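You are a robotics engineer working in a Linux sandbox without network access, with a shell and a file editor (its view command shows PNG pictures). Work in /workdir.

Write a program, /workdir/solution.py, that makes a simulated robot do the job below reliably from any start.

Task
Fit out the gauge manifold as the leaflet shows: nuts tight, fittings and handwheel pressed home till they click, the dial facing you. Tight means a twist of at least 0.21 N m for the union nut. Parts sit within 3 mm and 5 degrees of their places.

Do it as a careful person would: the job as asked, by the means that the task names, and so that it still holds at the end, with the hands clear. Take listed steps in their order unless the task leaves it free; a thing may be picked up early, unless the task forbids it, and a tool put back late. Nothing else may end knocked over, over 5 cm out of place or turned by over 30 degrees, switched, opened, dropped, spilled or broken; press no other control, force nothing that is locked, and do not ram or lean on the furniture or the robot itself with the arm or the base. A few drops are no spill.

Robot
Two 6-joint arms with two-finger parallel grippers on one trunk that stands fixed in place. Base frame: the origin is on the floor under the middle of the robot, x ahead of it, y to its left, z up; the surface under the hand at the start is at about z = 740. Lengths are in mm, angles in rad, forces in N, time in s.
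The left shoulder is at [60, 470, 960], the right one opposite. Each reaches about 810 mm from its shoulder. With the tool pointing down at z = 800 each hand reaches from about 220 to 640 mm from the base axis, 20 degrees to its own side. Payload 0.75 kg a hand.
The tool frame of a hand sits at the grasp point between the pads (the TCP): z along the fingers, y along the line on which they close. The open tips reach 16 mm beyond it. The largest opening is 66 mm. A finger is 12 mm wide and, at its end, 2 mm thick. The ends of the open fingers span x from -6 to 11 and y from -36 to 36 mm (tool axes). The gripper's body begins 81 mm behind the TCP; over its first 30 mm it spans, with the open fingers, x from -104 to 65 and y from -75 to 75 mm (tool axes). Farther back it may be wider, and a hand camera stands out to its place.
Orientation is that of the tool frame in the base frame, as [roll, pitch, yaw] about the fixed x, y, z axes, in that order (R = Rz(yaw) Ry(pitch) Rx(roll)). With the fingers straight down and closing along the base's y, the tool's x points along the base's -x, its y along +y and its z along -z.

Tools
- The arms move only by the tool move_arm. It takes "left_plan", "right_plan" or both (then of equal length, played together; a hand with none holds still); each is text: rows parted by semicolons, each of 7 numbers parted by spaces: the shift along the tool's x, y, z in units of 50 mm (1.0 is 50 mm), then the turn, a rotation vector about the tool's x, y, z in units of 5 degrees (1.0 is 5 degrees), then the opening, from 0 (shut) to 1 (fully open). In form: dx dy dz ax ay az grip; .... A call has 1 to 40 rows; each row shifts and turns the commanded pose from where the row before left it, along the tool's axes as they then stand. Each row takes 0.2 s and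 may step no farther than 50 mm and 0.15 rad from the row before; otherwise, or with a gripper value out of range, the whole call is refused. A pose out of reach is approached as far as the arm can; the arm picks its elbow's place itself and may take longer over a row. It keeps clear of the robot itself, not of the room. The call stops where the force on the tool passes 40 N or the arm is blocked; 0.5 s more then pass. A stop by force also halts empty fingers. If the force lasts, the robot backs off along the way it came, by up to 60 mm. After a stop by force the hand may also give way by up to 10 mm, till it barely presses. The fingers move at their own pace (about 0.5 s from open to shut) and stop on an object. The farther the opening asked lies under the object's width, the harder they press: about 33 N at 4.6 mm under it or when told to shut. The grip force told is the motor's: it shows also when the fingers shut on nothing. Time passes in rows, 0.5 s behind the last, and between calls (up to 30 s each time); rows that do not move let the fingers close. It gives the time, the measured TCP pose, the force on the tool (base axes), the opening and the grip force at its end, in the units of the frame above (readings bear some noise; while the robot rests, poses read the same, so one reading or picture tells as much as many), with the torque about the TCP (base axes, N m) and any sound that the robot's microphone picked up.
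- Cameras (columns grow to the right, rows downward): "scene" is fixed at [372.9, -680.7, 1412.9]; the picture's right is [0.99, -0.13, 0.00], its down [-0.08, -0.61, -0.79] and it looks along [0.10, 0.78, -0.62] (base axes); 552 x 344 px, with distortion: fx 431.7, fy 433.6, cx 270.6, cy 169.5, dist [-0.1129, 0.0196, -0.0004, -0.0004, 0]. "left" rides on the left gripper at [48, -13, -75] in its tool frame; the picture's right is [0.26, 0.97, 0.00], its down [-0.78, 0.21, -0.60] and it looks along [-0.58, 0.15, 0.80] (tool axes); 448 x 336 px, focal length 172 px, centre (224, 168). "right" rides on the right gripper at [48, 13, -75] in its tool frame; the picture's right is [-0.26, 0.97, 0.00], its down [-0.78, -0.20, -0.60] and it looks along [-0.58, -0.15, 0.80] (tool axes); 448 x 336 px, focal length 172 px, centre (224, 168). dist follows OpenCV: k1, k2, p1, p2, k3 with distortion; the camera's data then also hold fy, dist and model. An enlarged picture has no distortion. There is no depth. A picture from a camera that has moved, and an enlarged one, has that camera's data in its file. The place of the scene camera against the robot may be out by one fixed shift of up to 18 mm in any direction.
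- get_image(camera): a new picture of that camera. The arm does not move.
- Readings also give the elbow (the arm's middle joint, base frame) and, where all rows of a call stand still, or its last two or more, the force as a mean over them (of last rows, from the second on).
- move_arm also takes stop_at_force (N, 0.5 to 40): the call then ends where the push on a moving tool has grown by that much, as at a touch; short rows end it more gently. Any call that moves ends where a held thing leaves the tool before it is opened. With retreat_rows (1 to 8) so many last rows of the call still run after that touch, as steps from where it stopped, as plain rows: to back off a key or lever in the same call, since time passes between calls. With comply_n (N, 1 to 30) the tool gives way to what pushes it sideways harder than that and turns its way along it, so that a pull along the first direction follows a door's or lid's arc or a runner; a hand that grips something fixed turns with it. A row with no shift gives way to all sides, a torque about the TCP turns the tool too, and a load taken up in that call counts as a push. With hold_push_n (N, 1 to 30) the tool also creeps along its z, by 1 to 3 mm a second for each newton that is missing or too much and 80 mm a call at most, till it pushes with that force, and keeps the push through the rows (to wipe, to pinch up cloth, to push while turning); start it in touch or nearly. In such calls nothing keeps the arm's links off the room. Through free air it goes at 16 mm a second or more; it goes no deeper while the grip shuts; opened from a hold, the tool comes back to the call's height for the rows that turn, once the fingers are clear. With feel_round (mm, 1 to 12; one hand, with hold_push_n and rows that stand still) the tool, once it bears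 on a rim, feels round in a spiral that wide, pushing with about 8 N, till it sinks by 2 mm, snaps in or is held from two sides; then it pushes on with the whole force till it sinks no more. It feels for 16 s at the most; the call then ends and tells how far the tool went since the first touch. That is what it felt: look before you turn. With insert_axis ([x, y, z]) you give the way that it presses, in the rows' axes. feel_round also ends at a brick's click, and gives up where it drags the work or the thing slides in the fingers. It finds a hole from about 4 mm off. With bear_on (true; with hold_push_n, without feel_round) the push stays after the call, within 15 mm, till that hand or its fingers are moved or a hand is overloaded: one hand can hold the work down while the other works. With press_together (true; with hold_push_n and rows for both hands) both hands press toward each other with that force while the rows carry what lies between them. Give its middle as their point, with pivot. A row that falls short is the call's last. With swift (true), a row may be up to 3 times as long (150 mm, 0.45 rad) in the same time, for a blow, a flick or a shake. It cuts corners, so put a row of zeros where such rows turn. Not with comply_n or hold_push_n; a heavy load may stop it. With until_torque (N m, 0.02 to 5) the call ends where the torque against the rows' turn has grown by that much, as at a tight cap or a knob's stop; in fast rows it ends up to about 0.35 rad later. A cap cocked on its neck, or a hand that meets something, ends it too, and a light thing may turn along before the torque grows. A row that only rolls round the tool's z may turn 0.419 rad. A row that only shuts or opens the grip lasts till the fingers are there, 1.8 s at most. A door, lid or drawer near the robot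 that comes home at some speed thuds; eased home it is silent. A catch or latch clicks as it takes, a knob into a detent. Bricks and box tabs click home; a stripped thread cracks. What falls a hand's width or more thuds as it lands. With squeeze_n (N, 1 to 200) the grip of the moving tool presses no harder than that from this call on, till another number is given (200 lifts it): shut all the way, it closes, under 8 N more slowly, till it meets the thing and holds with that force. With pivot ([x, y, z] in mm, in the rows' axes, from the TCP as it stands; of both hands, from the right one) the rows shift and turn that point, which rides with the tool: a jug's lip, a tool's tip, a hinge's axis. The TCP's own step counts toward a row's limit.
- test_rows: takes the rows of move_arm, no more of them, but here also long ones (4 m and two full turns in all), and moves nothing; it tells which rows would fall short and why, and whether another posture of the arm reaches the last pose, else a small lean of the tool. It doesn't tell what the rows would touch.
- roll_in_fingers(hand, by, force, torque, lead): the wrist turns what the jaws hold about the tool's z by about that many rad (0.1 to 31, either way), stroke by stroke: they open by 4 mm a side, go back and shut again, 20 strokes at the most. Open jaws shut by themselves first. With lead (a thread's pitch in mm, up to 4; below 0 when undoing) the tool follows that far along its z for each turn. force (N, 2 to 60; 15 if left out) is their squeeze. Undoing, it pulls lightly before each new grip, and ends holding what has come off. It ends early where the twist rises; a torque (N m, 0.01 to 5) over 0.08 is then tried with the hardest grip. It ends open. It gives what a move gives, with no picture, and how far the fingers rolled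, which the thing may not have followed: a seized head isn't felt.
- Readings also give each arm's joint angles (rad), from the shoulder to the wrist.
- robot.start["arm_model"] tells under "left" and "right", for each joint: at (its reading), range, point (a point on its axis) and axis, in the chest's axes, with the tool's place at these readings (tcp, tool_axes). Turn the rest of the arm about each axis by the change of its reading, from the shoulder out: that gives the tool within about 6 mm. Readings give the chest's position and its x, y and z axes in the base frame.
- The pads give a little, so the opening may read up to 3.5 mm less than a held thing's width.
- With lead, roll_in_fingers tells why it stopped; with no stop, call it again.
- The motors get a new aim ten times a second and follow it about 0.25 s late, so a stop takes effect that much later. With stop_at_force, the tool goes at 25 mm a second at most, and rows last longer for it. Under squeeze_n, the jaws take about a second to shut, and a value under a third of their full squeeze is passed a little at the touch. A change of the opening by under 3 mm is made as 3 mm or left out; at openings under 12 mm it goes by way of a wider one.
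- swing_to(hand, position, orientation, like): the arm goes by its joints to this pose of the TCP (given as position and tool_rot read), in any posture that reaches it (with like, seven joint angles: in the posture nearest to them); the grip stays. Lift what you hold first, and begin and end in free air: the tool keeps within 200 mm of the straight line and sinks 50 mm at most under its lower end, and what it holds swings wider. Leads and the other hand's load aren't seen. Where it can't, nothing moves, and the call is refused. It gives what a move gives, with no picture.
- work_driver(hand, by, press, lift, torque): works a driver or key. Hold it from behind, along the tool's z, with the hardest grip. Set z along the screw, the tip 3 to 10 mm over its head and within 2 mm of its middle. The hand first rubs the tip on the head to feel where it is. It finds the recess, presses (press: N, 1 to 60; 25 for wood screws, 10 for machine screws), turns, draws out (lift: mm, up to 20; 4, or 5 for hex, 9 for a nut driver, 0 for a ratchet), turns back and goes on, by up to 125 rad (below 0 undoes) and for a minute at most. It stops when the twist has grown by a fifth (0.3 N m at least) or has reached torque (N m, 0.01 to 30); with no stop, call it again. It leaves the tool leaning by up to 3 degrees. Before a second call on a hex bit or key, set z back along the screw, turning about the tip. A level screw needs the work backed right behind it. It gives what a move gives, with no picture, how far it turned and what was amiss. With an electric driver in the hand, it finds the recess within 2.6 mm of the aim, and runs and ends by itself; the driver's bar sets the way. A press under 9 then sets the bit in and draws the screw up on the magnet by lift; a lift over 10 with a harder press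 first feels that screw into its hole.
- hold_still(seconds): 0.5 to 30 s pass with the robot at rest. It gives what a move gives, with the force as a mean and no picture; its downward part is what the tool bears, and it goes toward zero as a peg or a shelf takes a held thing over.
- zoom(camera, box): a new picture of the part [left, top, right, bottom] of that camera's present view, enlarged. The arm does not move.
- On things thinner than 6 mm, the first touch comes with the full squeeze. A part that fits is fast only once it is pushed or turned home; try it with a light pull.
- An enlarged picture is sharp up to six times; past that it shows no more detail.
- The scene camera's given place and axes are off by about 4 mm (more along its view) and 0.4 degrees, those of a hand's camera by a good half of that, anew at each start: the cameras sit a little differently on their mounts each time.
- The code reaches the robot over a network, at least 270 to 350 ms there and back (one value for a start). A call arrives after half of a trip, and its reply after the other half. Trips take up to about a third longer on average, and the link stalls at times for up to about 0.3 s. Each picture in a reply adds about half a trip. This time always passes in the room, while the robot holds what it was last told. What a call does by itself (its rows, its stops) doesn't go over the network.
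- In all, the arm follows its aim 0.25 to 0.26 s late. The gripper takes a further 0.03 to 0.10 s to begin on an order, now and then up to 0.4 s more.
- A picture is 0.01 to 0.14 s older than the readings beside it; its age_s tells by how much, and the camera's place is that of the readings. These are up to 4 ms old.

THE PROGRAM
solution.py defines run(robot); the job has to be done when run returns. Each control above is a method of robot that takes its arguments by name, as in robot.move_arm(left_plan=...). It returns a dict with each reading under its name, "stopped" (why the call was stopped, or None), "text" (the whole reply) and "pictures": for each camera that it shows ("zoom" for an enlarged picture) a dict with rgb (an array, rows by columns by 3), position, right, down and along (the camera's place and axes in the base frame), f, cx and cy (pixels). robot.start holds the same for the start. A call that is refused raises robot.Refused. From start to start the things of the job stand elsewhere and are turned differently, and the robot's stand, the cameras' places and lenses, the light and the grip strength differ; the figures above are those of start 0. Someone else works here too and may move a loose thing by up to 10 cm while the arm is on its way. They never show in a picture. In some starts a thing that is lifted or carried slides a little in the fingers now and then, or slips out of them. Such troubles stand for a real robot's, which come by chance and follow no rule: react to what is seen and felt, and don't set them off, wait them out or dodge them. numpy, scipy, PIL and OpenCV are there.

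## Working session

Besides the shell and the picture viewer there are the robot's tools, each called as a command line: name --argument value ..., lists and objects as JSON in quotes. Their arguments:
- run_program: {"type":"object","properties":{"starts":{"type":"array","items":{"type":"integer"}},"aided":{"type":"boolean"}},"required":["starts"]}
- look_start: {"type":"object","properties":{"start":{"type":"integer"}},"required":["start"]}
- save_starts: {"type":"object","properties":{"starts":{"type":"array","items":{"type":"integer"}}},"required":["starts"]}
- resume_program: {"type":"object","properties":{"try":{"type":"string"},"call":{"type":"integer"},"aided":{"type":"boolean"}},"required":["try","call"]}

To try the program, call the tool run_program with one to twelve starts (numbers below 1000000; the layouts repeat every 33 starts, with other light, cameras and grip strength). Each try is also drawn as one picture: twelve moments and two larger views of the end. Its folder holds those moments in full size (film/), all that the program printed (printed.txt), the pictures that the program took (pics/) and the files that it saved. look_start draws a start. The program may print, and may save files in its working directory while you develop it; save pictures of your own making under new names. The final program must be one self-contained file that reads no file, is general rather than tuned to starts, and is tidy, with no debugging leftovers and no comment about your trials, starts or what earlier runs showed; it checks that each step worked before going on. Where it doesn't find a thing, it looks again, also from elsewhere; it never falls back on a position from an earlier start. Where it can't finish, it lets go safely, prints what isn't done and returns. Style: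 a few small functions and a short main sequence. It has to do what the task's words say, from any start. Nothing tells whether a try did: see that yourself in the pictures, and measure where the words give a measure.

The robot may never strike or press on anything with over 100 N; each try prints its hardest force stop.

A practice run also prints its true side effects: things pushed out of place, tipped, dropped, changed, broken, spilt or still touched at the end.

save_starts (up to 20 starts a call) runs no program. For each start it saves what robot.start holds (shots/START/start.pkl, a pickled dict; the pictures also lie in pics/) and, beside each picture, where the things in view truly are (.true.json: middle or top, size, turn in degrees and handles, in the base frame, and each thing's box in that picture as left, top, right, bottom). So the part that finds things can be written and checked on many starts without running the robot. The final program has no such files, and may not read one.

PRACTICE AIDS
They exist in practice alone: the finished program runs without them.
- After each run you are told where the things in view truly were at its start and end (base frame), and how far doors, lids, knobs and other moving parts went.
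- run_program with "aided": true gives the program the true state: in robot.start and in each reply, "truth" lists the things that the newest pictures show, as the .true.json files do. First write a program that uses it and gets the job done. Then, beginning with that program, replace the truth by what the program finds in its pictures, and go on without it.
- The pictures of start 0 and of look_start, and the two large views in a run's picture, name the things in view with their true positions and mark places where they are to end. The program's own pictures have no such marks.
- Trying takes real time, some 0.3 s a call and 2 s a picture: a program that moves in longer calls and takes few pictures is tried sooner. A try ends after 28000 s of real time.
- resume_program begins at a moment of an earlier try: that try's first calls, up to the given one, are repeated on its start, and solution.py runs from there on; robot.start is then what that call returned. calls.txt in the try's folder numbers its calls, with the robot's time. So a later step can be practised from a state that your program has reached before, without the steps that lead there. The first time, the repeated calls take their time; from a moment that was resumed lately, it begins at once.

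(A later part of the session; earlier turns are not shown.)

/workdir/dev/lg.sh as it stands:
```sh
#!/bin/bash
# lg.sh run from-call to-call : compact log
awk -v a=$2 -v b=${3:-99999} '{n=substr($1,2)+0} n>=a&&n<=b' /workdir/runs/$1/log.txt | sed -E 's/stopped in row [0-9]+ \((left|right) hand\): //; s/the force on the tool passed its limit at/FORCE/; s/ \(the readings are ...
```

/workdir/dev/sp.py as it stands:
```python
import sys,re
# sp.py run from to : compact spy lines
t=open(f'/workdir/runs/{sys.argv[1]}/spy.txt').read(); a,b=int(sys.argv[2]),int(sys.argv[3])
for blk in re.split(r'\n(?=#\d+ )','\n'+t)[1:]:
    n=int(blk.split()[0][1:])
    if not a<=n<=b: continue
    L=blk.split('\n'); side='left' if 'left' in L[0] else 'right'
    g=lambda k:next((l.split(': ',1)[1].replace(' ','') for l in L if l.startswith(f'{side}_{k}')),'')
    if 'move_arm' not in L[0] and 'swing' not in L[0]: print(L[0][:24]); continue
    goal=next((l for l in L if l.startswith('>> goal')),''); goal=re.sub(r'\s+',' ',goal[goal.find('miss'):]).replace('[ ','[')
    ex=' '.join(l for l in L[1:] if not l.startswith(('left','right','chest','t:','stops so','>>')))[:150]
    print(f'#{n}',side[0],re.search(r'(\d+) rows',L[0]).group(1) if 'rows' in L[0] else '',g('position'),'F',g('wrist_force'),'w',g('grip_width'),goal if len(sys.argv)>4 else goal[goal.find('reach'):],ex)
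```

```bash
cd /workdir/dev; cat src/40_cell.py src/50_moves.py src/60_main.py
```

```text
# ---------------------------------------------------------------- the cell

COUNTS = {"ferrule": 4, "nut": 4, "handwheel": 1, **dict.fromkeys(SLOTS, 1)}
AREA = vec(-215, -420), vec(236, 245)


def undistorted(data):
    lens = np.array([[data["f"], 0, data["cx"]], [0, data.get("fy", data["f"]), data["cy"]], [0, 0, 1]])
    square = lens * [[1], [0], [1]] + [[0, 0, 0], [0, data["f"], data["cy"]], [0, 0, 0]]
    return dict(data, rgb=cv2.undistort(data["rgb"], lens, vec(*data.get("dist", [0] * 5)), None, square))


def on_bench(place):
    return (AREA[0] < place[:2]).all() and (place[:2] < AREA[1]).all()


def in_slot(kind):
    return upright([RACK_X, SLOTS[kind], 4.0])


class Cell:
    """Both arms and all that is known of the things on the bench."""

    def __init__(self, robot):
        self.robot = robot
        self.arms = [Arm(robot, "left"), Arm(robot, "right")]
        self.parts = [Part(kind, in_slot(kind)) for kind in SLOTS]
        self.lost = []
        self.active = None

    def solids(self, *but):
        held = [arm.held for arm in self.arms]
        return fixture_solids() + [s for part in self.parts if part not in (*but, *held) for s in part.solids()]

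    def obstacles(self, *but):
        """All solids, with the bench and the leaflet that leans behind the rack."""
        edge = max([215] + [part.foot[0] + 38 for part in self.parts if part.standing])
        leaflet = [solid(edge + 100 + 0.45 * z, -60, z, 280, 100, 400) for z in range(0, 280, 25)]
        return np.array(self.solids(*but) + leaflet + [solid(0, 0, -100, 0, 1000, 1000)])

    def spare(self, kind):
        return [part for part in self.parts if part.kind == kind and not part.fitted]

    def occupant(self, place):
        """The loose part that is on or over a place on the manifold, if any."""
        return next((part for part in self.parts if not part.fitted and part.middle[2] > 40
                     and np.hypot(*(part.middle - place)[:2]) < 22), None)

    def missing(self):
        return [kind for kind, count in COUNTS.items() if sum(part.kind == kind for part in self.parts) < count]

    def lose(self, part):
        self.parts.remove(part)
        self.lost.append(part)

    # Getting about.

    @staticmethod
    def parked(arm):
        waist = arm.calibration[3]
        return Pose(arm.shoulder + rot_z(waist) @ vec(200, -70 * arm.side, 20), attitude(np.degrees(waist), 0))

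    def travel(self, arm, goal, opening=None):
        """Take an arm to a pose, with the other one out of its way, setting its fingers before it comes down."""
        if self.active not in (None, arm):
            self.travel(self.active, self.parked(self.active))
        self.active = arm
        if arm.jolted:
            arm.reset_aim()
        over, down = route(arm, goal, self.obstacles(), opening)
        if opening not in (None, arm.opening):
            arm.drive(over)
            arm.grip(opening)
            over = []
        arm.drive(over + down)

    def views_of(self, arm, target, ways, ahead=0.3):
        """High tool poses, by yaw, tilt and distance, that have room and show the target clear of the fingers."""
        for yaw, tilt, distance in ways:
            R = attitude(arm.heading_to(target) + yaw * arm.side, tilt)
            view = Pose(target - R @ (distance * arm.eye.R @ unit(vec(0, -ahead, 1)) + arm.eye.p), R)
            view = arm.within_reach(view.shifted(UP * max(0, 160 - view.p[2])), 575)
            if np.isfinite(strain(arm, view)) and room_for(arm, row_of([view]), FULL_OPENING, self.obstacles()) > 6:
                yield view

    # Finding the manifold.

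    def overviews(self):
        """Pictures in the base frame: the scene camera's, then each hand's from several sides."""
        yield Picture(undistorted(self.robot.start["pictures"]["scene"]))
        yield Picture(undistorted(self.robot.get_image(camera="scene")["pictures"]["scene"]))
        for arm in self.arms:
            for yaw, tilt in ((-35, 0), (-60, 0), (-45, -20), (-10, 0), (0, 0)):
                arm.swing(Pose(self.parked(arm).p, attitude(yaw * arm.side, tilt)))
                yield arm.picture()

    def find_manifold(self):
        for arm in self.arms:
            arm.measure_mount()
            arm.place_in(upright([0, 0, 0]))
            arm.swing(self.parked(arm))
        manifold = next(filter(None, map(guess_manifold, self.overviews())), None)
        if not manifold:
            raise Failed("the manifold was not found")
        for arm in self.arms:
            arm.place_in(manifold)

    def calibrate(self, arm):
        """Let an arm learn where it stands from views of the manifold."""
        ways = (0, 5, 300), (-35, 15, 260), (0, 35, 250), (35, 15, 240), (15, -5, 220)
        for view in (view for y in (10, -15, -40) for view in self.views_of(arm, vec(20, y * arm.side, 30), ways)):
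            with suppress(Upset):
                self.travel(arm, view)
            if not arm.sightings and (better := guess_manifold(arm.picture(), 0)) and np.linalg.norm(better.p) < 150:
                arm.place_in(arm.manifold @ better)
            arm.sight(arm.picture(), self.solids())
            if len(arm.sightings) == len(ways):
                return
        raise Failed(f"the {arm.name} arm could not make out the manifold")

    # Finding the parts.

    def identify(self, arm, spot):
        """Look closely at a spot on the bench, and take note of the part that is there."""
        fallen = {part.kind for part in self.lost}
        pic, finds = arm.picture(spot, 85 if fallen & set(SLOTS) else 42), []
        for kind in COUNTS:
            for tilt in RESTS[kind] if kind in fallen else [0] * (kind not in SLOTS):
                fit = locate_part(pic, kind, rest_guesses(kind, tilt, spot), self.solids())
                part = Part(kind, fit.pose)
                if fit.found >= 45 and convincing(kind, fit) and looks_right(pic, part) and on_bench(part.middle):
                    finds.append((fit.merit, part))
        if finds:
            self.note(max(finds, key=lambda find: find[0])[1])

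    def note(self, part):
        self.parts = [known for known in self.parts if known.fitted or known.kind != part.kind
                      or np.linalg.norm(known.middle - part.middle) > 13] + [part]
        self.lost = [gone for gone in self.lost if gone.kind in self.missing()]

    def scan(self, arm):
        """Take note of the parts in an arm's view that were not known."""
        pic, tried = arm.picture(), []
        arm.sight(pic, self.solids())
        for part in self.lost:
            for pose in [part.pose] + [in_slot(kind) for kind in SLOTS if kind == part.kind]:
                if part in self.lost and pic.shows(pic.project(pose.p)) and self.look_at(arm, back := Part(part.kind, pose)):
                    self.note(back)
        for uv in strange_spots(pic, self.solids()):
            spot = pic.on_level(uv, 10)
            known = [s for part in self.parts for s in part.solids()] + tried
            if (self.missing() and on_bench(spot) and np.linalg.norm(spot - pic.pose.p) < 450
                    and distances(spot, known).min() > 9):
                tried.append(solid(*spot[:2], 0, 20))
                self.identify(arm, spot)
        return pic

    def search(self):
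        """Look over the bench, always where least has been seen, until no part is missing."""
        pic, solids = self.scan(self.active), self.solids()
        spots = lattice(*(np.arange(low, high, 18) for low, high in zip(*AREA)), [8])
        spots = spots[distances(spots, solids).min(1) > 6]
        last = self.lost[-1].foot if self.lost else vec(0, 0, 0)
        promise = np.exp(-np.linalg.norm(spots - last, axis=1) / (70 if self.lost else 250))
        views = [(arm, view) for arm in self.arms
                 for target in lattice([-120, 20, 170], arm.side * vec(160, 20, -110) - 30, [0])
                 for view in self.views_of(arm, target, [(-30, 0, 290), (30, 0, 290), (0, 25, 290)], 0.45)]
        seen = np.array([in_view(pic, view @ arm.eye, spots, solids) for arm, view in views])
        for _ in range(20):
            if not self.missing():
                return
            best = np.argmax(seen @ promise * [2 if arm is self.active else 1 for arm, _ in views])
            promise[seen[best]] *= 0.1
            seen[best] = False
            arm, view = views[best]
            with suppress(Upset):
                self.travel(arm, view, FULL_OPENING)
                self.scan(arm)

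    def inspect(self, arm, part):
        """Measure a part from where the arm is or else from where it shows best; tell whether it is there."""
        pic, points, solids = arm.picture(), part.pose @ hull_points(part.kind), self.solids(part)
        arm.sight(pic, self.solids())
        if self.look_at(arm, part):
            return True
        views = self.views_of(arm, part.middle, product((0, -40, 40, -80, 80), (0, 20, 40), [240]))
        if view := max(views, key=lambda view: in_view(pic, view @ arm.eye, points, solids).mean(), default=None):
            self.travel(arm, view, FULL_OPENING)
            arm.sight(arm.picture(), self.solids())
        return self.look_at(arm, part)

    def look_at(self, arm, part):
        """Measure a part that should be at about its known pose; tell whether it is there."""
        frame = part.pose @ upright(UP * 10)
        if part.standing and part.foot[2] > 2.5:
            spread = spread_in(frame, part.pose, [1, 1, 2], [2.5, 2.5, spin_doubt(part.kind, 5)])
        elif abs(part.pose.R[2, 2]) > 0.97:
            spread = spread_in(frame, part.pose, [4, 4, 1], [0.7, 0.7, spin_doubt(part.kind)])
        else:
            spread = spread_in(upright(part.middle), part.pose, [5, 5, 2], [3, 3, 7])
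        pic = arm.picture(part.middle, middle_of(part.kind)[2] + 20)
        fit = locate_part(pic, part.kind, [(part.pose, spread)], self.solids(part))
        if convincing(part.kind, fit):
            part.pose = fit.pose
            return True
        return False


# ---------------------------------------------------------------- handling

THREAD_PITCH, TIGHT_NUT_Z = 1.5, 47.7


def matched(kind, pose, onto):
    """The pose `onto` of a part, spun about its axis to be most like `pose` unless its facing matters."""
    return onto if kind == "dial" else Pose(onto.p, turn(np.cross(pose.R[:, 2], onto.R[:, 2])) @ pose.R)


def take_hold(cell, carry):
    """Look at the part from just over it, then grip it."""
    arm, part, planned = carry.arm, carry.part, carry.part.pose
    way, top = way_out(carry.pick), (planned @ hull_points(part.kind))[:, 2].max()
    over = carry.pick.shifted(way * np.clip(top + 10 - (carry.pick @ PAD)[2], 16, 32))
    cell.travel(arm, over, opening_for(part.kind))
    if not cell.inspect(arm, part):
        cell.lose(part)
        raise Upset(f"the {part.kind} is not where it was")
    goal = matched(part.kind, planned, part.pose) @ planned.inv() @ carry.pick
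    if np.linalg.norm(goal.p - carry.pick.p) > 5:
        raise Upset(f"the {part.kind} has shifted")
    if arm.opening != opening_for(part.kind):
        cell.travel(arm, over, opening_for(part.kind))
        arm.sight(arm.picture(), cell.solids())
    miss = arm.lower(Pose(goal.p, carry.pick.R) if depth_in_hole(part) else goal, PAD, 0.8, way)
    if np.hypot(*miss[:2]) > 4 or miss[2] < -5:
        raise Upset(f"the fingers did not get round the {part.kind}")
    arm.grip(0)
    (width, middle, _), grasp = GRIPS[part.kind], arm.pose.inv() @ part.pose
    by_its_ends = part.kind != "dial" and abs(grasp.R[1, 2]) > 0.9
    if abs(arm.width + 1.5 - (2 * middle if by_its_ends else width)) > 5:
        cell.lose(part)
        raise Upset(f"the fingers did not close on the {part.kind}")
    arm.held, arm.grasp = part, grasp.shifted(vec(0, -1, 0) * (grasp @ (UP * middle)))


def lift(arm):
    arm.held.pose = arm.pose @ arm.grasp
    if depth := depth_in_hole(arm.held):
        draw_out(arm, depth)
    arm.go(arm.pose.shifted(UP * 12), step=6)
    arm.look_in_hand()


def depth_in_hole(part):
    """How deep a fitting's stem stands in the rack or in a port."""
    rim = 25 if abs(part.foot[0] - RACK_X) < 8 else 66 if abs(part.foot[0]) < 8 else 0
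    return max(0, rim - part.foot[2]) if part.kind in SLOTS and part.standing else 0


def draw_out(arm, depth):
    """Lift the held fitting out of its hole in short steps, pulling a little harder where it binds."""
    foot = (arm.pose @ arm.grasp).p
    point = arm.pose.inv() @ (arm.pose @ arm.grasp @ (UP * GRIPS[arm.held.kind][1]))
    start, pull, height = arm.pose.shifted((foot - arm.pose @ point) * [1, 1, 0]), 0.0, 0.0
    for _ in range(40):
        before, height = height, arm.press(start, point, -pull, -4.0)
        pull = pull + 1.5 if height - before < 1.5 else pull / 2
        if height > depth + 2:
            return
        if pull > 12:
            break
    release(arm)
    raise Upset("a fitting is stuck in its hole")


def aim(arm, place, seat):
    """The tool's pose, near the planned one, that has the held part on its seat."""
    return matched(arm.held.kind, place @ arm.grasp, seat.pose) @ arm.grasp.inv()


def push_home(arm, goal, point, seat, limit):
    """Push a part down, gently till it has entered, then harder as it sticks; tell whether it got home."""
    force, height, clicks = 0.0, seat.entry + 2, arm.clicks
    with suppress(Upset):
        for _ in range(80):
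            before, height = height, arm.press(goal, point, force, 1.0 if height > seat.entry - 3 else 2.5)
            gently = height > seat.entry - 1.2 or height < 1 and not seat.clicks
            most = min(limit, 3 if height > seat.entry - 0.4 else 8 if gently else limit)
            stuck, drift = before - height < 0.4, np.hypot(*(arm.pose @ point - goal @ point)[:2])
            if arm.clicks > clicks or height < -2.5 or stuck and force >= most or drift > 3.5 + 2 * seat.clicks:
                break
            force = min(max(most, force), force + stuck * max(1.0, force / 5))
    arm.ease()
    return height < 3.5 and (arm.clicks > clicks or force >= FIRM_PUSH) if seat.clicks else height < 2


def seat_held(arm, goal, seat):
    """Push the held part in and let go if it will stay there; tell whether it got home, or None if it is still held."""
    part, home = arm.held, push_home(arm, goal, arm.grasp.p, seat, seat.force)
    height = (arm.pose @ arm.grasp).p[2] - seat.pose.p[2]
    if not home and height > 0.5 * seat.entry:
        return None
    release(arm)
    part.pose = matched(part.kind, part.pose, seat.pose).shifted(UP * max(0, height) * (not home))
    return home


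def put(cell, arm, place, seat, doubt):
    """Bring the held part to its seat, trying up to `doubt` mm around it, and let go; tell whether it got home."""
    cell.travel(arm, aim(arm, place, seat).shifted(UP * (seat.entry + 14)))
    for nudge in [0, 0, *ring(0, doubt, 6)[[0, 3, 1, 4, 2, 5]]]:
        arm.sight(arm.picture(), cell.solids())
        arm.look_in_hand()
        goal = aim(arm, place, seat).shifted(nudge)
        arm.lower(goal.shifted(UP * (seat.entry + 2)), arm.grasp.p, 0.5 if seat.entry else 3)
        if (home := seat_held(arm, goal, seat)) is not None:
            return home
        arm.go(goal.shifted(UP * (seat.entry + 10)), step=4)
    raise Upset(f"the {arm.held.kind} does not go in")


def press_on(cell, part, seat):
    """Press a part that stands in its seat home with the shut fingertips; tell whether it got there."""
    arm, goal = plan_press(cell, part, seat)
    high = part.foot[2] - seat.pose.p[2]
    cell.travel(arm, goal.shifted(UP * (high + 16)), opening_for("ferrule"))
    arm.sight(arm.picture(), cell.solids())
    arm.grip(0)
    arm.lower(goal.shifted(UP * (high + 2.5)), FINGER_EDGE, 0.7)
    home = push_home(arm, goal, FINGER_EDGE, seat, FIRM_PUSH)
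    arm.go(goal.shifted(UP * (high + 16)), step=6)
    arm.grip(opening_for(part.kind))
    part.pose = part.pose.shifted(-UP * high * home)
    return home


def release(arm):
    part, arm.held = arm.held, None
    part.pose = arm.pose @ arm.grasp
    arm.grip(opening_for(part.kind))
    arm.go(arm.pose.shifted(way_out(arm.pose) * 22), step=8)


def astray(part, seat):
    """How far a part is shifted or raised (mm) and turned (degrees) from its seat."""
    off = matched(part.kind, part.pose, seat.pose).minus(part.pose)
    return np.r_[off[:2], min(off[2], 0), np.degrees(off[3:])]


def entered(part, seat):
    """Whether a part stands well down in its seat."""
    off = part.foot - seat.pose.p
    return part.standing and np.hypot(*off[:2]) < 2.5 and off[2] < 0.7 * seat.entry


def deliver(cell, arm, place, seat):
    """Lift the held part and put it on its seat, beginning anew after an upset as long as it is held."""
    for attempt in (1, 2, 3):
        try:
            lift(arm)
            return put(cell, arm, place, seat, attempt * (0.9 if arm.held.kind == "ferrule" else 1.5))
        except Upset:
            if attempt == 3 or not arm.holding:
                raise


def carry_out(cell, carry):
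    """Do one carry; tell whether the part was then seen to sit on its seat."""
    arm, part, seat = carry.arm, carry.part, carry.seat
    take_hold(cell, carry)
    home = seat_held(arm, aim(arm, arm.pose, seat), seat) if entered(part, seat) else None
    if home is None:
        home = deliver(cell, arm, carry.place, seat)
    if seat.clicks and not home and cell.inspect(arm, part) and entered(part, seat) and abs(astray(part, seat)[5]) < 2.5:
        home = press_on(cell, part, seat)
    if not cell.inspect(cell.active, part):
        cell.lose(part)
        return False
    return home and (np.linalg.norm(astray(part, seat).reshape(2, 3), axis=1) < [2.8, 4.5]).all()


def lay_aside(cell, arm, anyhow):
    """Put the held part down on the bench or back in the rack; if it won't go so, then just as it is held."""
    part, hold = arm.held, row_of([arm.grasp.inv()])
    as_held = Pose(free_spot(cell, part), (arm.pose @ arm.grasp).R)
    seats = [] if anyhow else [seat for stations in way_stations(cell, part) for seat in stations]
    if part.kind in SLOTS and not anyhow:
        seats.append(Seat(in_slot(part.kind), 21, 5))
    for seat in seats + [Seat(as_held.shifted(-UP * (as_held @ hull_points(part.kind))[:, 2].min()))]:
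        poses = spun(part.kind, seat.pose, hold)[0]
        _, place = best_spin(arm, part.kind, poses, strain(arm, poses), cell.obstacles(), COSTLY)
        if place:
            return deliver(cell, arm, place, seat)
    raise Failed(f"there is no place to put the {part.kind} down")


def recover(cell):
    """After an upset, free the working hand and raise it."""
    arm = cell.active
    arm.jolted = True
    for attempt in range(3):
        with suppress(Upset):
            if arm.held and not arm.holding:
                arm.held.pose = arm.pose @ arm.grasp
                cell.lose(arm.held)
                arm.held = None
            if arm.held:
                lay_aside(cell, arm, anyhow=attempt > 0)
            arm.grip(max(arm.opening, arm.width + 2 * FINGER_GAP * (arm.opening == 0)))
            arm.go(arm.within_reach(arm.pose.shifted(way_out(arm.pose) * np.clip(110 - arm.pose.p[2], 0, 40))), step=10)
            return
    raise Failed("the hand could not be freed")


def is_tight(twists):
    """Whether the twist has peaked, or has stayed high while the pads slid round the nut."""
    return sum(twist > 0.38 for twist in twists[-10:]) >= 2 or sum(twist > 0.25 for twist in twists[-16:]) >= 10


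def turn_stroke(arm, nut, span, twists):
    """Turn the gripped nut by up to `span` degrees and tell how far; near its seat go by steps and note the twist."""
    start, angle = arm.pose, 0.0

    def joints_at(degrees):
        return arm.joints_for(start.swung(nut.foot, -np.radians(degrees)).shifted(-UP * THREAD_PITCH * degrees / 360))

    if nut.foot[2] - THREAD_PITCH * span / 360 > TIGHT_NUT_Z + 0.7:
        arm.drive([joints_at(degrees) for degrees in np.linspace(0, span, int(span / 7) + 2)[1:]], push=3, until_torque=0.3)
        return np.degrees(-arm.pose.minus(start)[5]) % 360
    while angle < span - 2 and arm.width > GRIPS["nut"][0] - 3.3 and not is_tight(twists):
        angle = min(angle + (4 if max(twists[-3:], default=0) > 0.2 else 13), span)
        arm.drive([joints_at(angle)], push=3)
        twists.append(arm.twist)
    return angle


def screw(cell, nut):
    """Screw a nut down, stroke by stroke, till the wrist feels that it is tight; tell whether it then sits low."""
    arm, hold, first, last = plan_strokes(cell, nut)
    spin, turned, twists = (first + last) / 2, 0.0, []
    cell.travel(arm, (upright(nut.foot, spin) @ hold).shifted(UP * 22), opening_for("nut"))
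    arm.sight(arm.picture(), cell.solids())
    arm.lower(upright(nut.foot, spin) @ hold, PAD, 1.5)
    while not is_tight(twists):
        if turned > 1600:
            raise Failed("a nut does not come tight")
        spins = np.linspace(spin, first, 2 + int(np.degrees(abs(first - spin)) / 7))[1:]
        arm.drive([arm.joints_for(upright(nut.foot, spin) @ hold) for spin in spins])
        arm.settle(upright(nut.foot, first) @ hold, PAD, 1.2)
        arm.grip(0)
        if abs(arm.width + 1.5 - GRIPS["nut"][0]) > 3:
            raise Upset("the fingers did not close on the nut")
        angle = turn_stroke(arm, nut, np.degrees(first - last), twists)
        spin, turned = first - np.radians(angle), turned + angle
        nut.foot[2] = max(TIGHT_NUT_Z, nut.foot[2] - THREAD_PITCH * angle / 360)
        arm.ease()
        arm.grip(opening_for("nut"))
    arm.go(arm.pose.shifted(UP * 22), step=8)
    seen = Part("nut", upright(nut.foot))
    return cell.inspect(arm, seen) and seen.foot[2] < TIGHT_NUT_Z + 2


# ---------------------------------------------------------------- the job

STEPS = ([(kind, port) for kind in ("ferrule", "nut") for port in PORTS]
         + [(kind, None) for kind in ("hose", "vent", "dial", "sensor", "handwheel")])


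def persist(cell, attempt, what, tries=14):
    """Repeat an attempt until it succeeds, recovering from upsets."""
    for _ in range(tries):
        try:
            if result := attempt():
                return result
        except Upset:
            recover(cell)
    raise Failed(f"{what} did not succeed")


def advance(cell, kind, seat):
    """Do the next carry toward filling a seat; give the part once it sits there."""
    if cell.lost or not cell.spare(kind):
        cell.search()
    if not cell.spare(kind):
        raise Failed(f"no {kind} was found")
    carry = plan_rescue(cell, kind, seat) or plan_next(cell, kind, seat)
    carry.arm.shunned += [carry.pick, carry.place]
    if carry_out(cell, carry):
        carry.arm.shunned.clear()
        if carry.seat is seat:
            carry.part.pose, carry.part.fitted = upright(seat.pose.p), True
            return carry.part


def do_step(cell, kind, port):
    seat = seat_for(kind, port)
    part = persist(cell, lambda: advance(cell, kind, seat), f"fitting the {kind}")
    if kind == "nut":
        persist(cell, lambda: screw(cell, part), "tightening a nut", 3)


def withdraw(cell):
    """Let go of whatever is held and take the hands clear."""
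    if cell.active:
        with suppress(Failed, cell.robot.Refused):
            persist(cell, lambda: cell.active.held and recover(cell) or True, "letting go", 2)
        with suppress(Failed, cell.robot.Refused):
            persist(cell, lambda: cell.travel(cell.active, cell.parked(cell.active)) or True, "parking", 3)


def run(robot):
    cell, steps = Cell(robot), list(STEPS)
    try:
        cell.find_manifold()
        for arm in cell.arms:
            cell.calibrate(arm)
        cell.search()
        while steps:
            do_step(cell, *steps[0])
            steps.pop(0)
    except (Failed, robot.Refused) as reason:
        print(f"Stopped: {reason}. Not done:", ", ".join(f"{kind} ({port} port)" if port else kind for kind, port in steps))
    withdraw(cell)
```

```bash
cd /workdir/dev; cat src/45_plan.py; cat xh.py xt.py
```

```text
# ---------------------------------------------------------------- planning

# Where each part is gripped: its width and the middle of that band; then heights for the fingertips with their costs.
GRIPS = {"ferrule": (16, 6, {6.5: 0, 8: 50}), "nut": (32, 9.2, {4: 0, 8: 6, 11: 12, 13: 18, 14.5: 60}),
         "handwheel": (32, 17.5, {8: 0, 12: 6, 16: 12, 19: 50}), "hose": (18, 46, {39: 0, 43: 6}),
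         "vent": (25, 63, {54: 0, 60: 6}), "sensor": (30, 64, {53: 0, 62: 6, 74: 12}), "dial": (49, 71.3, {})}
CANTS = {0: 0, 8: 30, -8: 30, 14: 90, -14: 90}
FINGER_GAP, FINGER_EDGE = 4.5, vec(8, 0, TIP_Z)
COSTLY, FIRM_PUSH = 200.0, 28.0
STAND = solid(-320, 0, 0, 842, 500, 1000)


def opening_for(kind):
    return GRIPS[kind][0] + 2 * FINGER_GAP


def side_hold(tilt, height, ahead=0.0):
    """The tool's pose in the frame of a round part, with its fingertips down to a height."""
    R, lean = attitude(0, tilt), np.sin(np.radians(tilt))
    return Pose(vec(ahead + 3.4 * lean, 0, height + 4.85 * abs(lean)) - R @ vec(PAD_X, 0, TIP_Z), R)


def centred_hold(R, height, depth):
    """The tool's pose with its fingertips so deep beyond a point on the part's axis."""
    return Pose(UP * height - R @ vec(PAD_X, 0, TIP_Z - depth), R)


def rim_hold(yaw, tilt):
    """The tool's pose in the dial's frame, with the pads on the rim of its case."""
    x, y, z = attitude(yaw, tilt).T
    across = unit(np.cross(z, [1, 0, 0]))
    across *= np.copysign(1, across @ y)
    return centred_hold(np.column_stack([np.cross(across, z), across, z]), GRIPS["dial"][1], 9)


@cache
def holds(kind, cant):
    """All ways to hold a kind of part with the hand so canted: their costs, and the tool's poses in its frame."""
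    width, middle, heights = GRIPS[kind]
    if kind == "dial":
        ways = [(0, rim_hold(yaw, tilt)) for tilt in range(-136, 137, 4) for yaw in range(-180, 180, 8)]
    else:
        ways = [(cost + 3 * abs(ahead), side_hold(tilt, height, ahead)) for height, cost in heights.items()
                for tilt in (*range(-66, 0, 6), *range(0, 70, 2)) for ahead in ((0, -3, 3) if tilt > 0 else (0,))]
        ways += [(3, centred_hold(attitude(0, tilt), middle, 3.5)) for tilt in range(72, 290, 6)]
    if kind in ("ferrule", "nut"):
        ways += [(40, centred_hold(turn(vec(a, 0, 0)), middle, 3.5)) for a in (-np.pi / 2, np.pi / 2)]
    higher_tip = vec(PAD_X, -np.sign(cant) * width / 2, TIP_Z)
    canted = Pose(higher_tip, turn(vec(np.radians(cant), 0, 0))) @ upright(-higher_tip)
    return np.array([cost + CANTS[cant] for cost, _ in ways]), row_of([pose @ canted for _, pose in ways])


def row_of(poses):
    return Pose(np.array([pose.p for pose in poses]), np.array([pose.R for pose in poses]))


def spun(kind, frame, hold):
    """Tool poses (hold, spin) for a row of holds, at all spins about the part's axis that make no difference."""
    spins = np.radians([0] if kind == "dial" else np.arange(0, 360, 5))
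    return frame @ Pose(np.zeros(3), rot_z(spins)) @ hold[:, None]


def way_out(pose):
    """The steepest way up along which open fingers slide off what lies between them."""
    closing = pose.R[..., 1]
    return unit(UP - closing * closing[..., 2:] + 1e-9)


def strain(arm, poses):
    """A cost for the arm's posture; infinite out of reach, near the joints' limits and with the tool too flat."""
    flat = Pose(poses.p.reshape(-1, 3), poses.R.reshape(-1, 3, 3))
    _, lean, _, twist, pitch, roll = np.abs(arm.joints_for(flat)).T
    stretch, tilt = arm.stretch(flat), np.degrees(np.arccos(np.clip(-flat.R[:, 2, 2], -1, 1)))
    leverage = 1 / np.sqrt(np.maximum(1 - (stretch / (UPPER_ARM + FOREARM)) ** 2, 1e-4))
    cost = 0.5 * tilt + 15 * np.abs(flat.R[:, 2, 1]) + 2 * twist + 2 * roll + 14 * np.maximum(0, leverage - 2.2)
    cost += 3 * sum((np.linalg.norm(flat.p - pose.p, axis=1) < 12) & ((flat.R * pose.R).sum((1, 2)) > 2.96)
                    for pose in arm.shunned) ** 2
    possible = (stretch < 600) & (tilt < 69) & (lean < 1.17) & (abs(pitch - 1.15) < 0.9) & (twist < 1.5) & (roll < 2.8)
    return np.where(possible, cost, np.inf).reshape(poses.p.shape[:-1])


def room_for(arm, poses, width, solids):
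    """For a row of tool poses, the clearance of the fingers, or of the rest of the arm beyond a margin."""
    fingers, body = hand_points(round(width), arm.side)
    joints = arm.joints_for(poses)
    forearm = arm.shoulder + np.linspace(*links(joints + arm.calibration[3:9])[0][2:4], 12, axis=1)
    hand, as_read = np.vstack([body, fingers[::6]]), forward(joints).shifted(SHOULDERS[arm.name])
    room = np.min([clearance(forearm, solids, 60) - 38, clearance(poses @ body, solids, 23) - 3,
                   clearance(as_read @ hand, [STAND]),
                   clearance(poses.shifted(SHOULDERS[arm.name] - arm.shoulder) @ hand, [STAND])], 0)
    if (free := room > -2).any():
        room[free] = np.minimum(room[free], clearance(poses[free] @ fingers, solids))
    return room


def best_spin(arm, kind, poses, costs, solids, limit):
    """The cost and pose of the best of these tool poses that has room and costs less than the limit."""
    best, order = (limit, None), np.argsort(costs)
    for some in np.split(order, [2, 10]):
        some = some[costs[some] < best[0]]
        if len(some):
            room = room_for(arm, poses[some], opening_for(kind), solids)
            if room.max() > 0:
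                raised = poses[some].shifted(25 * way_out(poses[some]))
                room = np.minimum(room, room_for(arm, raised, opening_for(kind), solids))
            total = np.where(room > 0, costs[some] + 2 * np.maximum(0, 4 - room) ** 2, np.inf)
            if total.min() < best[0]:
                best = total.min(), poses[some[total.argmin()]]
    return best


@dataclass
class Seat:
    """A place for a part: its pose there, how far over that it enters, and the most that it is pushed with."""
    pose: Pose
    entry: float = 0.0
    force: float = 2.0
    clicks: bool = False


@dataclass
class Carry:
    cost: float
    arm: Arm
    part: Part
    seat: Seat
    pick: Pose
    place: Pose


def cheapest(carries):
    return min(filter(None, carries), key=lambda carry: carry.cost, default=None)


def plan_canted(cell, part, seat, cant, limit, solids):
    """The cheapest carry with the hand canted by so many degrees to one side."""
    base, hold = holds(part.kind, cant)
    base, hold, best = base[base < limit], hold[base < limit], None
    if not len(base):
        return None
    picks, places = spun(part.kind, part.pose, hold), spun(part.kind, seat.pose, hold)
    ways = [(arm, strain(arm, picks), strain(arm, places)) for arm in cell.arms]
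    bounds = np.array([base + first.min(1) + second.min(1) for _, first, second in ways])
    for a, h in zip(*np.unravel_index(np.argsort(bounds, None), bounds.shape)):
        if bounds[a, h] >= limit:
            break
        arm, first, second = ways[a]
        taking, pick = best_spin(arm, part.kind, picks[h], first[h], solids, limit - base[h] - second[h].min())
        if pick:
            putting, place = best_spin(arm, part.kind, places[h], second[h], solids, limit - base[h] - taking)
            if place:
                best = Carry(base[h] + taking + putting, arm, part, seat, pick, place)
                limit = best.cost - 1
    return best


def plan_carry(cell, part, seat, limit=COSTLY, solids=None):
    """The cheapest way for one arm to take a part and put it on a seat, if any costs less than the limit."""
    solids, best = cell.obstacles(part) if solids is None else solids, None
    for cant in [0] if part.kind in SLOTS or seat.entry else CANTS:
        best = plan_canted(cell, part, seat, cant, best.cost - 1 if best else limit, solids) or best
    return best


def free_spot(cell, part):
    """A clear place on the bench that both arms reach well."""
    spots = lattice(np.arange(-150, -79, 10), np.arange(-240, 180, 10), [0])
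    room = distances(spots + 5 * UP, cell.solids(part)).min(1) - middle_of(part.kind)[2]
    far = np.max([np.linalg.norm((spots - arm.shoulder)[:, :2], axis=1) for arm in cell.arms], 0)
    return spots[np.argmin(far.clip(540) - 8 * room.clip(None, 40))]


def way_stations(cell, part):
    """For each of a part's rests, upright first, the seats where it can be put down to be taken anew."""
    spot = free_spot(cell, part)
    for tilt in RESTS[part.kind]:
        yield [Seat(resting(part.kind, tilt, heading, spot)) for heading in range(0, 360, 30 if tilt % 180 else 360)]


def plan_removal(cell, part, *gone):
    """The cheapest way to take a part and hold it over a free spot, as if some other parts were gone."""
    aloft = Seat(Pose(free_spot(cell, part) + 60 * UP, part.pose.R))
    return plan_carry(cell, part, aloft, solids=cell.obstacles(part, *gone))


def plan_detour(cell, parts, seat, stations):
    """The cheapest first carry by way of one of the stations, with the onward carry's cost added."""
    best = None
    for station in stations:
        onward = plan_carry(cell, Part(parts[0].kind, station.pose), seat, best.cost if best else COSTLY,
                            cell.obstacles(*parts[:1 if len(parts) == 1 else 0]))
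        for part in parts if onward else []:
            if carry := plan_carry(cell, part, station, min(COSTLY, best.cost - onward.cost) if best else COSTLY):
                carry.cost += onward.cost
                best = carry
    return best


def plan_rescue(cell, kind, seat):
    """A carry for a small part that would be harder to get at once this seat is filled."""
    for part in cell.parts:
        if not part.fitted and part.kind not in SLOTS and np.hypot(*(part.foot - seat.pose.p)[:2]) < 150:
            station = next(way_stations(cell, part))[0]
            now = plan_carry(cell, part, station)
            later = np.vstack([cell.obstacles(part), Part(kind, seat.pose).solids()])
            if now and not plan_carry(cell, part, station, max(40, now.cost + 6), later):
                return part.kind == kind and plan_carry(cell, part, seat, now.cost + 25) or now
    return None


def plan_staging(cell, parts, seat):
    """A carry to a way station from which the seat can be reached, or else to one where the part is better off."""
    parts = [part for part in parts if plan_removal(cell, part)]
    rests = list(way_stations(cell, parts[0])) if parts else []
    for stations in rests:
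        if carry := plan_detour(cell, parts, seat, stations):
            return carry
    for stations in rests if parts and parts[0].kind not in SLOTS else []:
        if carry := cheapest(plan_carry(cell, part, station) for part in parts for station in stations
                             if station.pose.R[2, 2] > part.pose.R[2, 2] + 0.2
                             or np.linalg.norm(station.pose @ middle_of(part.kind) - part.middle) > 40):
            return carry
    return None


def plan_clearing(cell, part):
    """A carry that takes one of the fewest other parts away that keep the hands from this one."""
    near = [other for other in cell.parts
            if not other.fitted and other is not part and np.linalg.norm(other.middle - part.middle) < 190]
    for count in (1, 2, 3) if plan_removal(cell, part, *near) else ():
        ways = [(carry.cost + 30 * any(other.kind == "dial" for other in others), others)
                for others in combinations(near, count) if (carry := plan_removal(cell, part, *others))]
        for other in (other for _, others in sorted(ways, key=lambda way: way[0]) for other in others):
            if carry := plan_staging(cell, [other], seat_for(other.kind)):
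                return carry
    return None


def plan_next(cell, kind, seat):
    """The next carry toward filling a seat: straight there, to a way station, or of a part that is in the way."""
    spare, direct, occupant = cell.spare(kind), None, cell.occupant(seat.pose.p)
    if occupant:
        seat = seat if occupant in spare else next(way_stations(cell, occupant))[0]
        spare = [occupant]
    for part in spare:
        direct = plan_carry(cell, part, seat, direct.cost if direct else COSTLY) or direct
    if direct and (direct.cost < 50 or kind in SLOTS or occupant):
        return direct
    if direct:
        detour = plan_detour(cell, spare, seat, next(way_stations(cell, spare[0])))
        return detour if detour and detour.cost + 15 < direct.cost else direct
    carry = plan_staging(cell, spare, seat) or next(filter(None, (plan_clearing(cell, part) for part in spare)), None)
    if not carry:
        raise Failed(f"no arm can get at the {spare[0].kind}")
    return carry


def seat_for(kind, port=None):
    """A part's seat on the manifold."""
    if kind == "handwheel":
        return Seat(upright([0, VALVE_Y, 49.5]), 12.5, 20, clicks=True)
    if kind in PORTS:
        return Seat(upright([0, PORTS[kind], 38.0]), 28.2, 8 if kind == "dial" else 15, clicks=True)
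    height, entry, force = {"ferrule": (50.7, 5.3, 24), "nut": (51.7, 5.3, 6)}[kind]
    return Seat(upright([0, PORTS[port or "dial"], height]), entry, force)


def plan_press(cell, part, seat):
    """The arm and pose that best have the edge of the shut fingertips on the top of a part on its seat."""
    top, best = Pose(2 * middle_of(part.kind), np.eye(3)), (COSTLY, None, None)
    touches = row_of([top @ Pose(FINGER_EDGE, attitude(0, tilt).T).inv() for tilt in range(6, 60, 3)])
    poses = spun(None, seat.pose, touches)
    poses = Pose(poses.p.reshape(-1, 3), poses.R.reshape(-1, 3, 3))
    for arm in cell.arms:
        costs = strain(arm, poses)
        cost, pose = best_spin(arm, "ferrule", poses, costs, cell.obstacles(part), min(best[0], costs.min() + 15))
        best = (cost, arm, pose) if pose else best
    if not best[1]:
        raise Failed(f"no arm can press on the {part.kind}")
    return best[1:]


def plan_strokes(cell, nut):
    """The arm, its hold on the nut and the first and last turn of that hold that screw the nut best."""
    solids, best = cell.obstacles(nut), (-np.inf, None)
    for arm in cell.arms:
        spins = np.radians(arm.heading_to(nut.foot) + np.arange(-85, 86, 5))
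        for tilt in range(0, 48, 4):
            hold, run = side_hold(tilt, 4, -PAD_X * np.cos(np.radians(tilt)) ** 8), []
            poses = Pose(nut.foot, rot_z(spins)) @ hold
            free = (strain(arm, poses) < 21 + 0.5 * tilt) & (room_for(arm, poses, opening_for("nut"), solids) > 2)
            for spin, usable in zip(spins, free):
                run = run + [spin] if usable else []
                merit = min(5 * len(run), 175) - 2.5 * tilt
                if len(run) > 6 and merit > best[0]:
                    best = merit, (arm, hold, run[-1], run[0])
    if not best[1]:
        raise Failed("no arm can turn the nut")
    return best[1]


def path_room(arm, path, solids, width):
    """The least clearance along a path of joint angles."""
    poses = arm.tool_at(np.array(path))
    room = room_for(arm, poses, width, solids).min()
    return min(room, clearance(poses @ arm.grasp @ hull_points(arm.held.kind), solids).min()) if arm.held else room


def route(arm, goal, solids, opening):
    """Joint angles that lead up and across, and then down to the goal, as low as leaves good room."""
    start, best = arm.pose, (-1.0, None)
    width = max(arm.width, arm.opening)
    cramped = min(0, path_room(arm, [arm.q], solids, width))
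    for height, slant in product(range(0, 290, 20), (0, 0.4)):
        over = [pose.shifted(max(height - pose.p[2], rise) * (UP - slant * unit((pose.p - arm.shoulder) * [1, 1, 0])))
                for pose, rise in ((start, 0), (goal, 10))]
        over = [arm.within_reach(pose, 601) for pose in over]
        across = by_joints(*map(arm.joints_for, over))
        up, down = arm.straight(over[0], 25), arm.straight(goal, 10, over[1])
        room = min(path_room(arm, up, solids, width) + 3 - cramped, path_room(arm, across, solids, width) - 6,
                   path_room(arm, across[-1:] + down, solids, opening or width) + 3) - 2 * slant
        if room > best[0] + 1:
            best = room, (up + across, down)
        if room > 7:
            break
    if not best[1]:
        raise Upset("there is no free way")
    return best[1]
import pickle
np.set_printoptions(precision=2,suppress=True,linewidth=170)
LOG=[]
def keep(tag,**k): LOG.append(dict(tag=tag,**k))
def dump(): pickle.dump(LOG,open('log.pkl','wb'))
def plain(pic): return dict(rgb=pic.rgb.astype(np.uint8),f=pic.f,centre=pic.centre,p=pic.pose.p,R=pic.pose.R,covered=pic.covered)
def true_parts(truth,M=None):
    if M is None:
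        d=[t for t in truth if t['name']=='dial gauge'][0]; M=vec(*d['centre'][:2],740)+[-110,40,0]
    return M,[(t['name'],vec(*t['centre'])-M,t['yaw'],t['tilt']) for t in truth]
class Spy:
    """logs every call"""
    def __init__(s,robot):
        s._r=robot; s.start=robot.start; s.Refused=robot.Refused; s.n=0; s.f=open('spy.txt','w'); s.calls=[]; s.truth=None
    def __getattr__(s,name):
        fn=getattr(s._r,name)
        def call(**k):
            r=fn(**k); s.n+=1
            if r.get('truth'): s.truth=r['truth']
            s.calls.append((name,k,{a:b for a,b in r.items() if a not in('pictures','truth','arm_model')}))
            short={a:(b if not a.endswith('_plan') else '%d rows'%(b.count(';')+1)) for a,b in k.items()}
            s.f.write(f'#{s.n} {name} {short}\n'+(r['text']+'\n' if name not in('zoom','get_image') else '')); s.f.flush()
            return r
        return call
    def note(s,*a): s.f.write('>> '+' '.join(str(x) for x in a)+'\n'); s.f.flush()
    def save(s): pickle.dump(s.calls,open('calls.pkl','wb'))
_drive=Arm.drive
def drive(s,path,*a,**k):
    r=_drive(s,path,*a,**k)
    s.robot.note('goal',np.degrees(path[-1]),'miss',np.degrees(s.q-path[-1]),'read-aim',np.degrees(s.q-s.aim),'sense',s.sense.astype(int),'reach %.0f'%np.linalg.norm(links(s.aim)[0][3]))
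    return r
Arm.drive=drive
# dev harness for full runs
import os,functools,time,traceback
os.makedirs('looks',exist_ok=True); LOGF=open('log.txt','w'); T0=time.time()
def say(*a):
    s=' '.join(str(x) for x in a); LOGF.write(f'#{SPY.n} {s}\n'); LOGF.flush(); SPY.note(s)
def r1(v): return str(np.round(v,1).tolist()).replace(' ','')
def tilt_of(R): return np.degrees(np.arccos(np.clip(R[2,2],-1,1)))
def extra(a): return ' '.join(l for l in a.reply['text'].split('\n') if not l.startswith(('left','right','chest','t:','stops so')))
def wrap(owner,name,after=None,before=None):
    f=getattr(owner,name) if owner else globals()[name]
    @functools.wraps(f)
    def g(*a,**k):
        if before: before(*a,**k)
        r=f(*a,**k)
        if after: after(r,*a,**k)
        return r
    setattr(owner,name,g) if owner else globals().__setitem__(name,g)
_init=Failed.__init__
def finit(s,*a): _init(s,*a); say('!!',type(s).__name__,*a)
Failed.__init__=finit
LAST={}
def packed(pic): return dict(plain(pic),rgb=cv2.imencode('.jpg',pic.rgb.astype(np.uint8),[cv2.IMWRITE_JPEG_QUALITY,97])[1],covered=cv2.imencode('.png',pic.covered)[1])
def after_locate(f,pic,kind,guesses,solids=None):
    LAST.update(f=f,pic=pic,kind=kind,prior=guesses[0][0],guesses=guesses,solids=solids)
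    if 'all' in LAST: LAST['all'].append((f,kind))
wrap(None,'locate_part',after_locate)
def shot(tag):
    f,pic,kind=LAST['f'],LAST['pic'],LAST['kind']; im=(255*(pic.rgb[...,::-1]/255.)**0.8).astype(np.uint8).copy()
    e=part_edges(kind,f.pose.inv()@pic.pose.p); uv=pic.project(f.pose@e[:,0])
    for u,v in uv[pic.shows(uv)]: cv2.circle(im,(int(u*16),int(v*16)),16,(0,255,0),-1,cv2.LINE_AA,4)
    im=cv2.rotate(im,cv2.ROTATE_180); cv2.putText(im,f'{SPY.n} {tag} {kind} {f.found} {f.share:.2f}',(3,20),0,0.7,(0,255,255),2); cv2.imwrite(f'looks/{SPY.n:04d}_{tag}_{kind}.jpg',im)
    pickle.dump(dict(pic=packed(pic),kind=kind,guesses=[(g.p,g.R,s) for g,s in LAST['guesses']],solids=LAST['solids'],fit=(f.pose.p,f.pose.R)),open(f'looks/{SPY.n:04d}_{tag}_{kind}.pkl','wb'))
    return f'{kind} n{f.found} s{f.share:.2f}'
wrap(Cell,'look_at',lambda r,c,a,p:say('look',shot('look'),r,'at',r1(LAST['f'].pose.p),'moved',r1(LAST['f'].pose.p-LAST['prior'].p),'tilt %.1f'%tilt_of(LAST['f'].pose.R),'yaw %.1f'%np.degrees(np.arctan2(*LAST['f'].pose.R[1::-1,0])) if p.kind=='dial' else ''))
wrap(Arm,'look_in_hand',lambda r,a:say('hand',shot('hand'),'moved(tool)',r1(a.pose.R.T@(LAST['f'].pose.p-LAST['prior'].p)),r1(np.degrees(a.pose.R.T@LAST['f'].pose.minus(LAST['prior'])[3:])),'w',a.width))
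def after_identify(r,c,a,spot):
    LAST['f'],LAST['kind']=max(LAST.pop('all'),key=lambda x:x[0].merit); say('spot',r1(spot[:2]),shot('spot'),r1(LAST['f'].pose.p),'tilt %.0f'%tilt_of(LAST['f'].pose.R),'missing',c.missing())
wrap(Cell,'identify',after_identify,lambda *a:LAST.update(all=[]))
wrap(Cell,'search',lambda r,c:say('searched',' '.join(p.kind[0]+'%.0f,%.0f'%tuple(p.foot[:2]) for p in c.parts if not p.fitted),'missing',c.missing()))
wrap(Cell,'calibrate',lambda r,c,a:say('calibrated',a.name,r1(np.degrees(a.calibration[3:9]))))
wrap(Arm,'measure_mount',lambda r,a:r or say('!! mount not measured',a.name))
def after_sight(f,a,pic,solids):
    SPY.note('sight',f and (f.found,round(f.share,2),r1(f.pose.minus(LAST['cam'])[:3]),r1(np.degrees(f.pose.minus(LAST['cam'])[3:]))))
    pickle.dump(dict(pic=packed(pic),solids=solids,ok=bool(f)),open(f'looks/{SPY.n:04d}_wide.pkl','wb'))
wrap(Arm,'sight',after_sight,lambda a,pic,s:LAST.update(cam=pic.pose))
wrap(None,'carry_out',lambda r,c,k:say('carried',r),lambda c,k:say('CARRY',k.part.kind,r1(k.part.foot),'tilt %.0f'%tilt_of(k.part.pose.R),k.arm.name,'cost %.0f cant %.0f tool %.0f/%.0f reach %.0f/%.0f'%(k.cost,np.degrees(np.arcsin(k.pick.R[2,1])),180-tilt_of(k.pick.R),180-tilt_of(k.place.R),k.arm.stretch(k.pick),k.arm.stretch(k.place)),'to',r1(k.seat.pose.p)))
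PRESS=[]
wrap(Arm,'press',lambda h,a,g,pt,f,sink=1.0:PRESS.append('%.1f@%.0f/%.1f%s'%(h,f,np.hypot(*(a.pose@pt-g@pt)[:2]),'!'+extra(a) if extra(a) else '')))
def flush(tag):
    say(tag,' '.join(PRESS)); PRESS.clear()
wrap(None,'push_home',lambda r,a,g,p,s,l:flush(f'push {r}')); wrap(None,'draw_out',lambda r,*a:flush('draw'))
wrap(None,'recover',None,lambda c:flush('recover'))
N0=[0]
wrap(Arm,'settle',lambda m,a,g,p,t:(say if np.hypot(*m[:2])>t else SPY.note)('settle',SPY.n-N0[0],r1(m)),lambda *a:N0.__setitem__(0,SPY.n))
TW=[]; _tw=Arm.twist.fget
def tw(a): v=_tw(a); TW.append('%.0f'%(100*v)); return v
Arm.twist=property(tw)
def after_stroke(r,a,nut,span,tw): (say if TW or r<span-5 else SPY.note)('stroke',a.name,'%.0f/%.0f'%(r,span),is_tight(tw),'w',a.width,' '.join(TW),extra(a)[:60]); TW.clear()
wrap(None,'turn_stroke',after_stroke)
def flat(x):
    if isinstance(x,Pose): return ('Pose',x.p,x.R)
    if isinstance(x,Part): return ('Part',x.kind,flat(x.pose),x.fitted)
    if isinstance(x,list): return [flat(y) for y in x]
    if isinstance(x,tuple): return ('T',[flat(y) for y in x])
    if isinstance(x,dict): return {k:v for k,v in x.items() if k not in('pictures','truth')}
    return x
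def un(x):
    if isinstance(x,list): return [un(y) for y in x]
    if isinstance(x,tuple): return Pose(*x[1:]) if x[0]=='Pose' else Part(x[1],un(x[2]),x[3]) if x[0]=='Part' else tuple(un(x[1]))
    return x
def checkpoint(c,kind,port):
    k=STEPS.index((kind,port)); say('STEP',k,kind,port,'real %.0fs'%(time.time()-T0))
    pickle.dump(dict(n=SPY.n,k=k,parts=flat(c.parts),lost=flat(c.lost),active=c.active.name,arms=[{k:flat(v) for k,v in vars(a).items() if k!='robot'} for a in c.arms],views={k:dict(v,rgb=np.zeros_like(v['rgb'][...,:1])) for k,v in SPY.start['pictures'].items()}),open(f'ck_{k}.pkl','wb'))
wrap(None,'do_step',None,checkpoint)
def restore(path):
    d=pickle.load(open(path,'rb')); SPY.start=dict(SPY.start,pictures=d['views']); SPY.n=d['n']
    c=Cell.__new__(Cell); c.robot=SPY; c.parts=un(d['parts']); c.lost=un(d['lost']); c.arms=[]
    for v in d['arms']:
        a=Arm.__new__(Arm); vars(a).update({k:un(x) for k,x in v.items()}); a.robot=SPY; c.arms.append(a)
    c.active=next(a for a in c.arms if a.name==d['active']); return c,d['k']
_run=run
def run(robot):
    global SPY
    SPY=Spy(robot)
    try:
        if 'RESUME' in globals():
            c,k=restore(RESUME[0])
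            for step in STEPS[k:RESUME[1]]: do_step(c,*step)
            withdraw(c)
        else: _run(SPY)
    except Exception: say(traceback.format_exc()); print(traceback.format_exc()[-300:])
    say('END real %.0fs'%(time.time()-T0))

wrap(None,'plan_press',lambda r,c,p,s:say('PRESS',r[0].name,'tool %.0f reach %.0f'%(180-tilt_of(r[1].R),r[0].stretch(r[1]))))
wrap(None,'plan_strokes',lambda r,c,n:say('SCREW',r[0].name,'tool %.0f span %.0f'%(180-tilt_of(r[1].R),np.degrees(r[2]-r[3]))))
def after_reset(r,a): say('reset',a.name,'held' if a.held else '',r1(a.pose.p-LAST['before'].p),'w',a.width,extra(a)[:80])
wrap(Arm,'reset_aim',after_reset,lambda a:LAST.update(before=a.pose))
```

```bash
cd /workdir/dev; ls ../runs | tail -14; ./lg.sh 036_start77 860 905; python3 sp.py 036_start77 882 894
```

```text
035_start50
035_start51
036_start67
036_start68
036_start69
036_start70
036_start74
036_start75
036_start76
036_start77
036_start78
036_start79
036_start82
036_start85
#861 look hose n126 s0.85 True at [-0.4,-78.6,37.1] moved [-0.8,-0.3,-0.9] tilt 0.2 
#861 carried True
#861 STEP 9 vent None real 1534s
#861 CARRY vent [110.0,-110.0,4.0] tilt 0 right cost 33 cant 0 tool 32/32 reach 544/539 to [0.0,-12.0,38.0]
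#862 reset right  [0.1,-0.4,-0.5] w 26.9 
#867 look vent n80 s0.82 True at [111.3,-109.7,4.3] moved [1.3,0.3,0.3] tilt 0.6 
#882 draw -0.0@-0/0.9 1.1@-2/0.4 1.4@-3/0.3 2.4@-4/0.1 7.3@-6/2.2 11.0@-3/1.6 13.7@-2/1.4 14.6@-1/0.2 17.9@-2/0.7 19.7@-1/0.8 20.4@-1/1.2 25.4@-2/2.7
#884 hand vent n89 s0.87 moved(tool) [0.8,0.1,0.3] [-0.1,0.9,0.1] w 23.5
#885 reset right held [0.4,-0.2,1.2] w 23.5 
#888 hand vent n88 s0.87 moved(tool) [0.3,-1.3,-0.1] [1.1,0.2,-0.7] w 23.5
#892 !! Upset the held thing left the tool
#892 recover 
#896 look vent n33 s0.38 False at [-22.5,5.3,58.1] moved [-0.1,-1.0,2.8] tilt 7.3 
#897 look vent n6 s0.21 False at [109.9,-110.1,4.4] moved [-0.1,-0.1,0.4] tilt 2.6 
#898 spot [-97.3,241.2] nut n89 s0.48 [-88.3,261.9,-0.9] tilt 0 missing ['vent']
#899 spot [-61.0,241.2] nut n91 s0.48 [-46.8,258.8,0.2] tilt 0 missing ['vent']
#900 spot [-72.9,240.4] nut n91 s0.49 [-46.9,260.4,-0.2] tilt 0 missing ['vent']
#901 spot [58.1,68.1] nut n88 s0.56 [52.0,45.3,-0.9] tilt 1 missing ['vent']
#902 spot [74.8,40.5] nut n91 s0.58 [51.5,45.2,-0.6] tilt 0 missing ['vent']
#903 spot [-158.5,232.8] vent n66 s0.39 [-141.7,241.7,9.3] tilt 87 missing ['vent']
#904 reset right  [0.3,-0.2,0.1] w 10.1 
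#882 r 2 [570.4,-60.9,843.7] F [-0.5,-0.9,-6.2] w 23.5 reach 547 
#883 r 4 [569.0,-62.1,847.0] F [-0.7,0.7,-8.3] w 23.5 reach 547 
#884 zoom {'camera': 'ri
#885 r  [569.7,-62.2,848.0] F [3.1,2.4,1.7] w 23.5  
#886 r 9 [469.7,22.8,875.7] F [12.6,4.8,3.1] w 23.5 reach 542 
#887 get_image {'camera'
#888 zoom {'camera': 'ri
#889 r 2 [471.8,22.2,867.6] F [16.3,6.4,0.7] w 23.8 reach 537 
#890 r 2 [471.4,22.5,867.7] F [10.3,-4.7,-2.8] w 23.8 reach 538 
#891 r 2 [468.4,26.8,869.0] F [16.2,1.2,-2.8] w 24.9 reach 538 
#892 r 2 [436.8,51.8,870.2] F [4.3,6.6,1.4] w 0.0  stopped in row 2 (right hand): the held thing left the tool; the commanded pose is now the measured one
#893 r 2 [436.8,51.8,870.1] F [5.0,5.8,1.2] w 10.1  
#894 r 2 [436.8,51.8,870.0] F [-1.3,-1.2,-1.1] w 10.1 reach 538 
```

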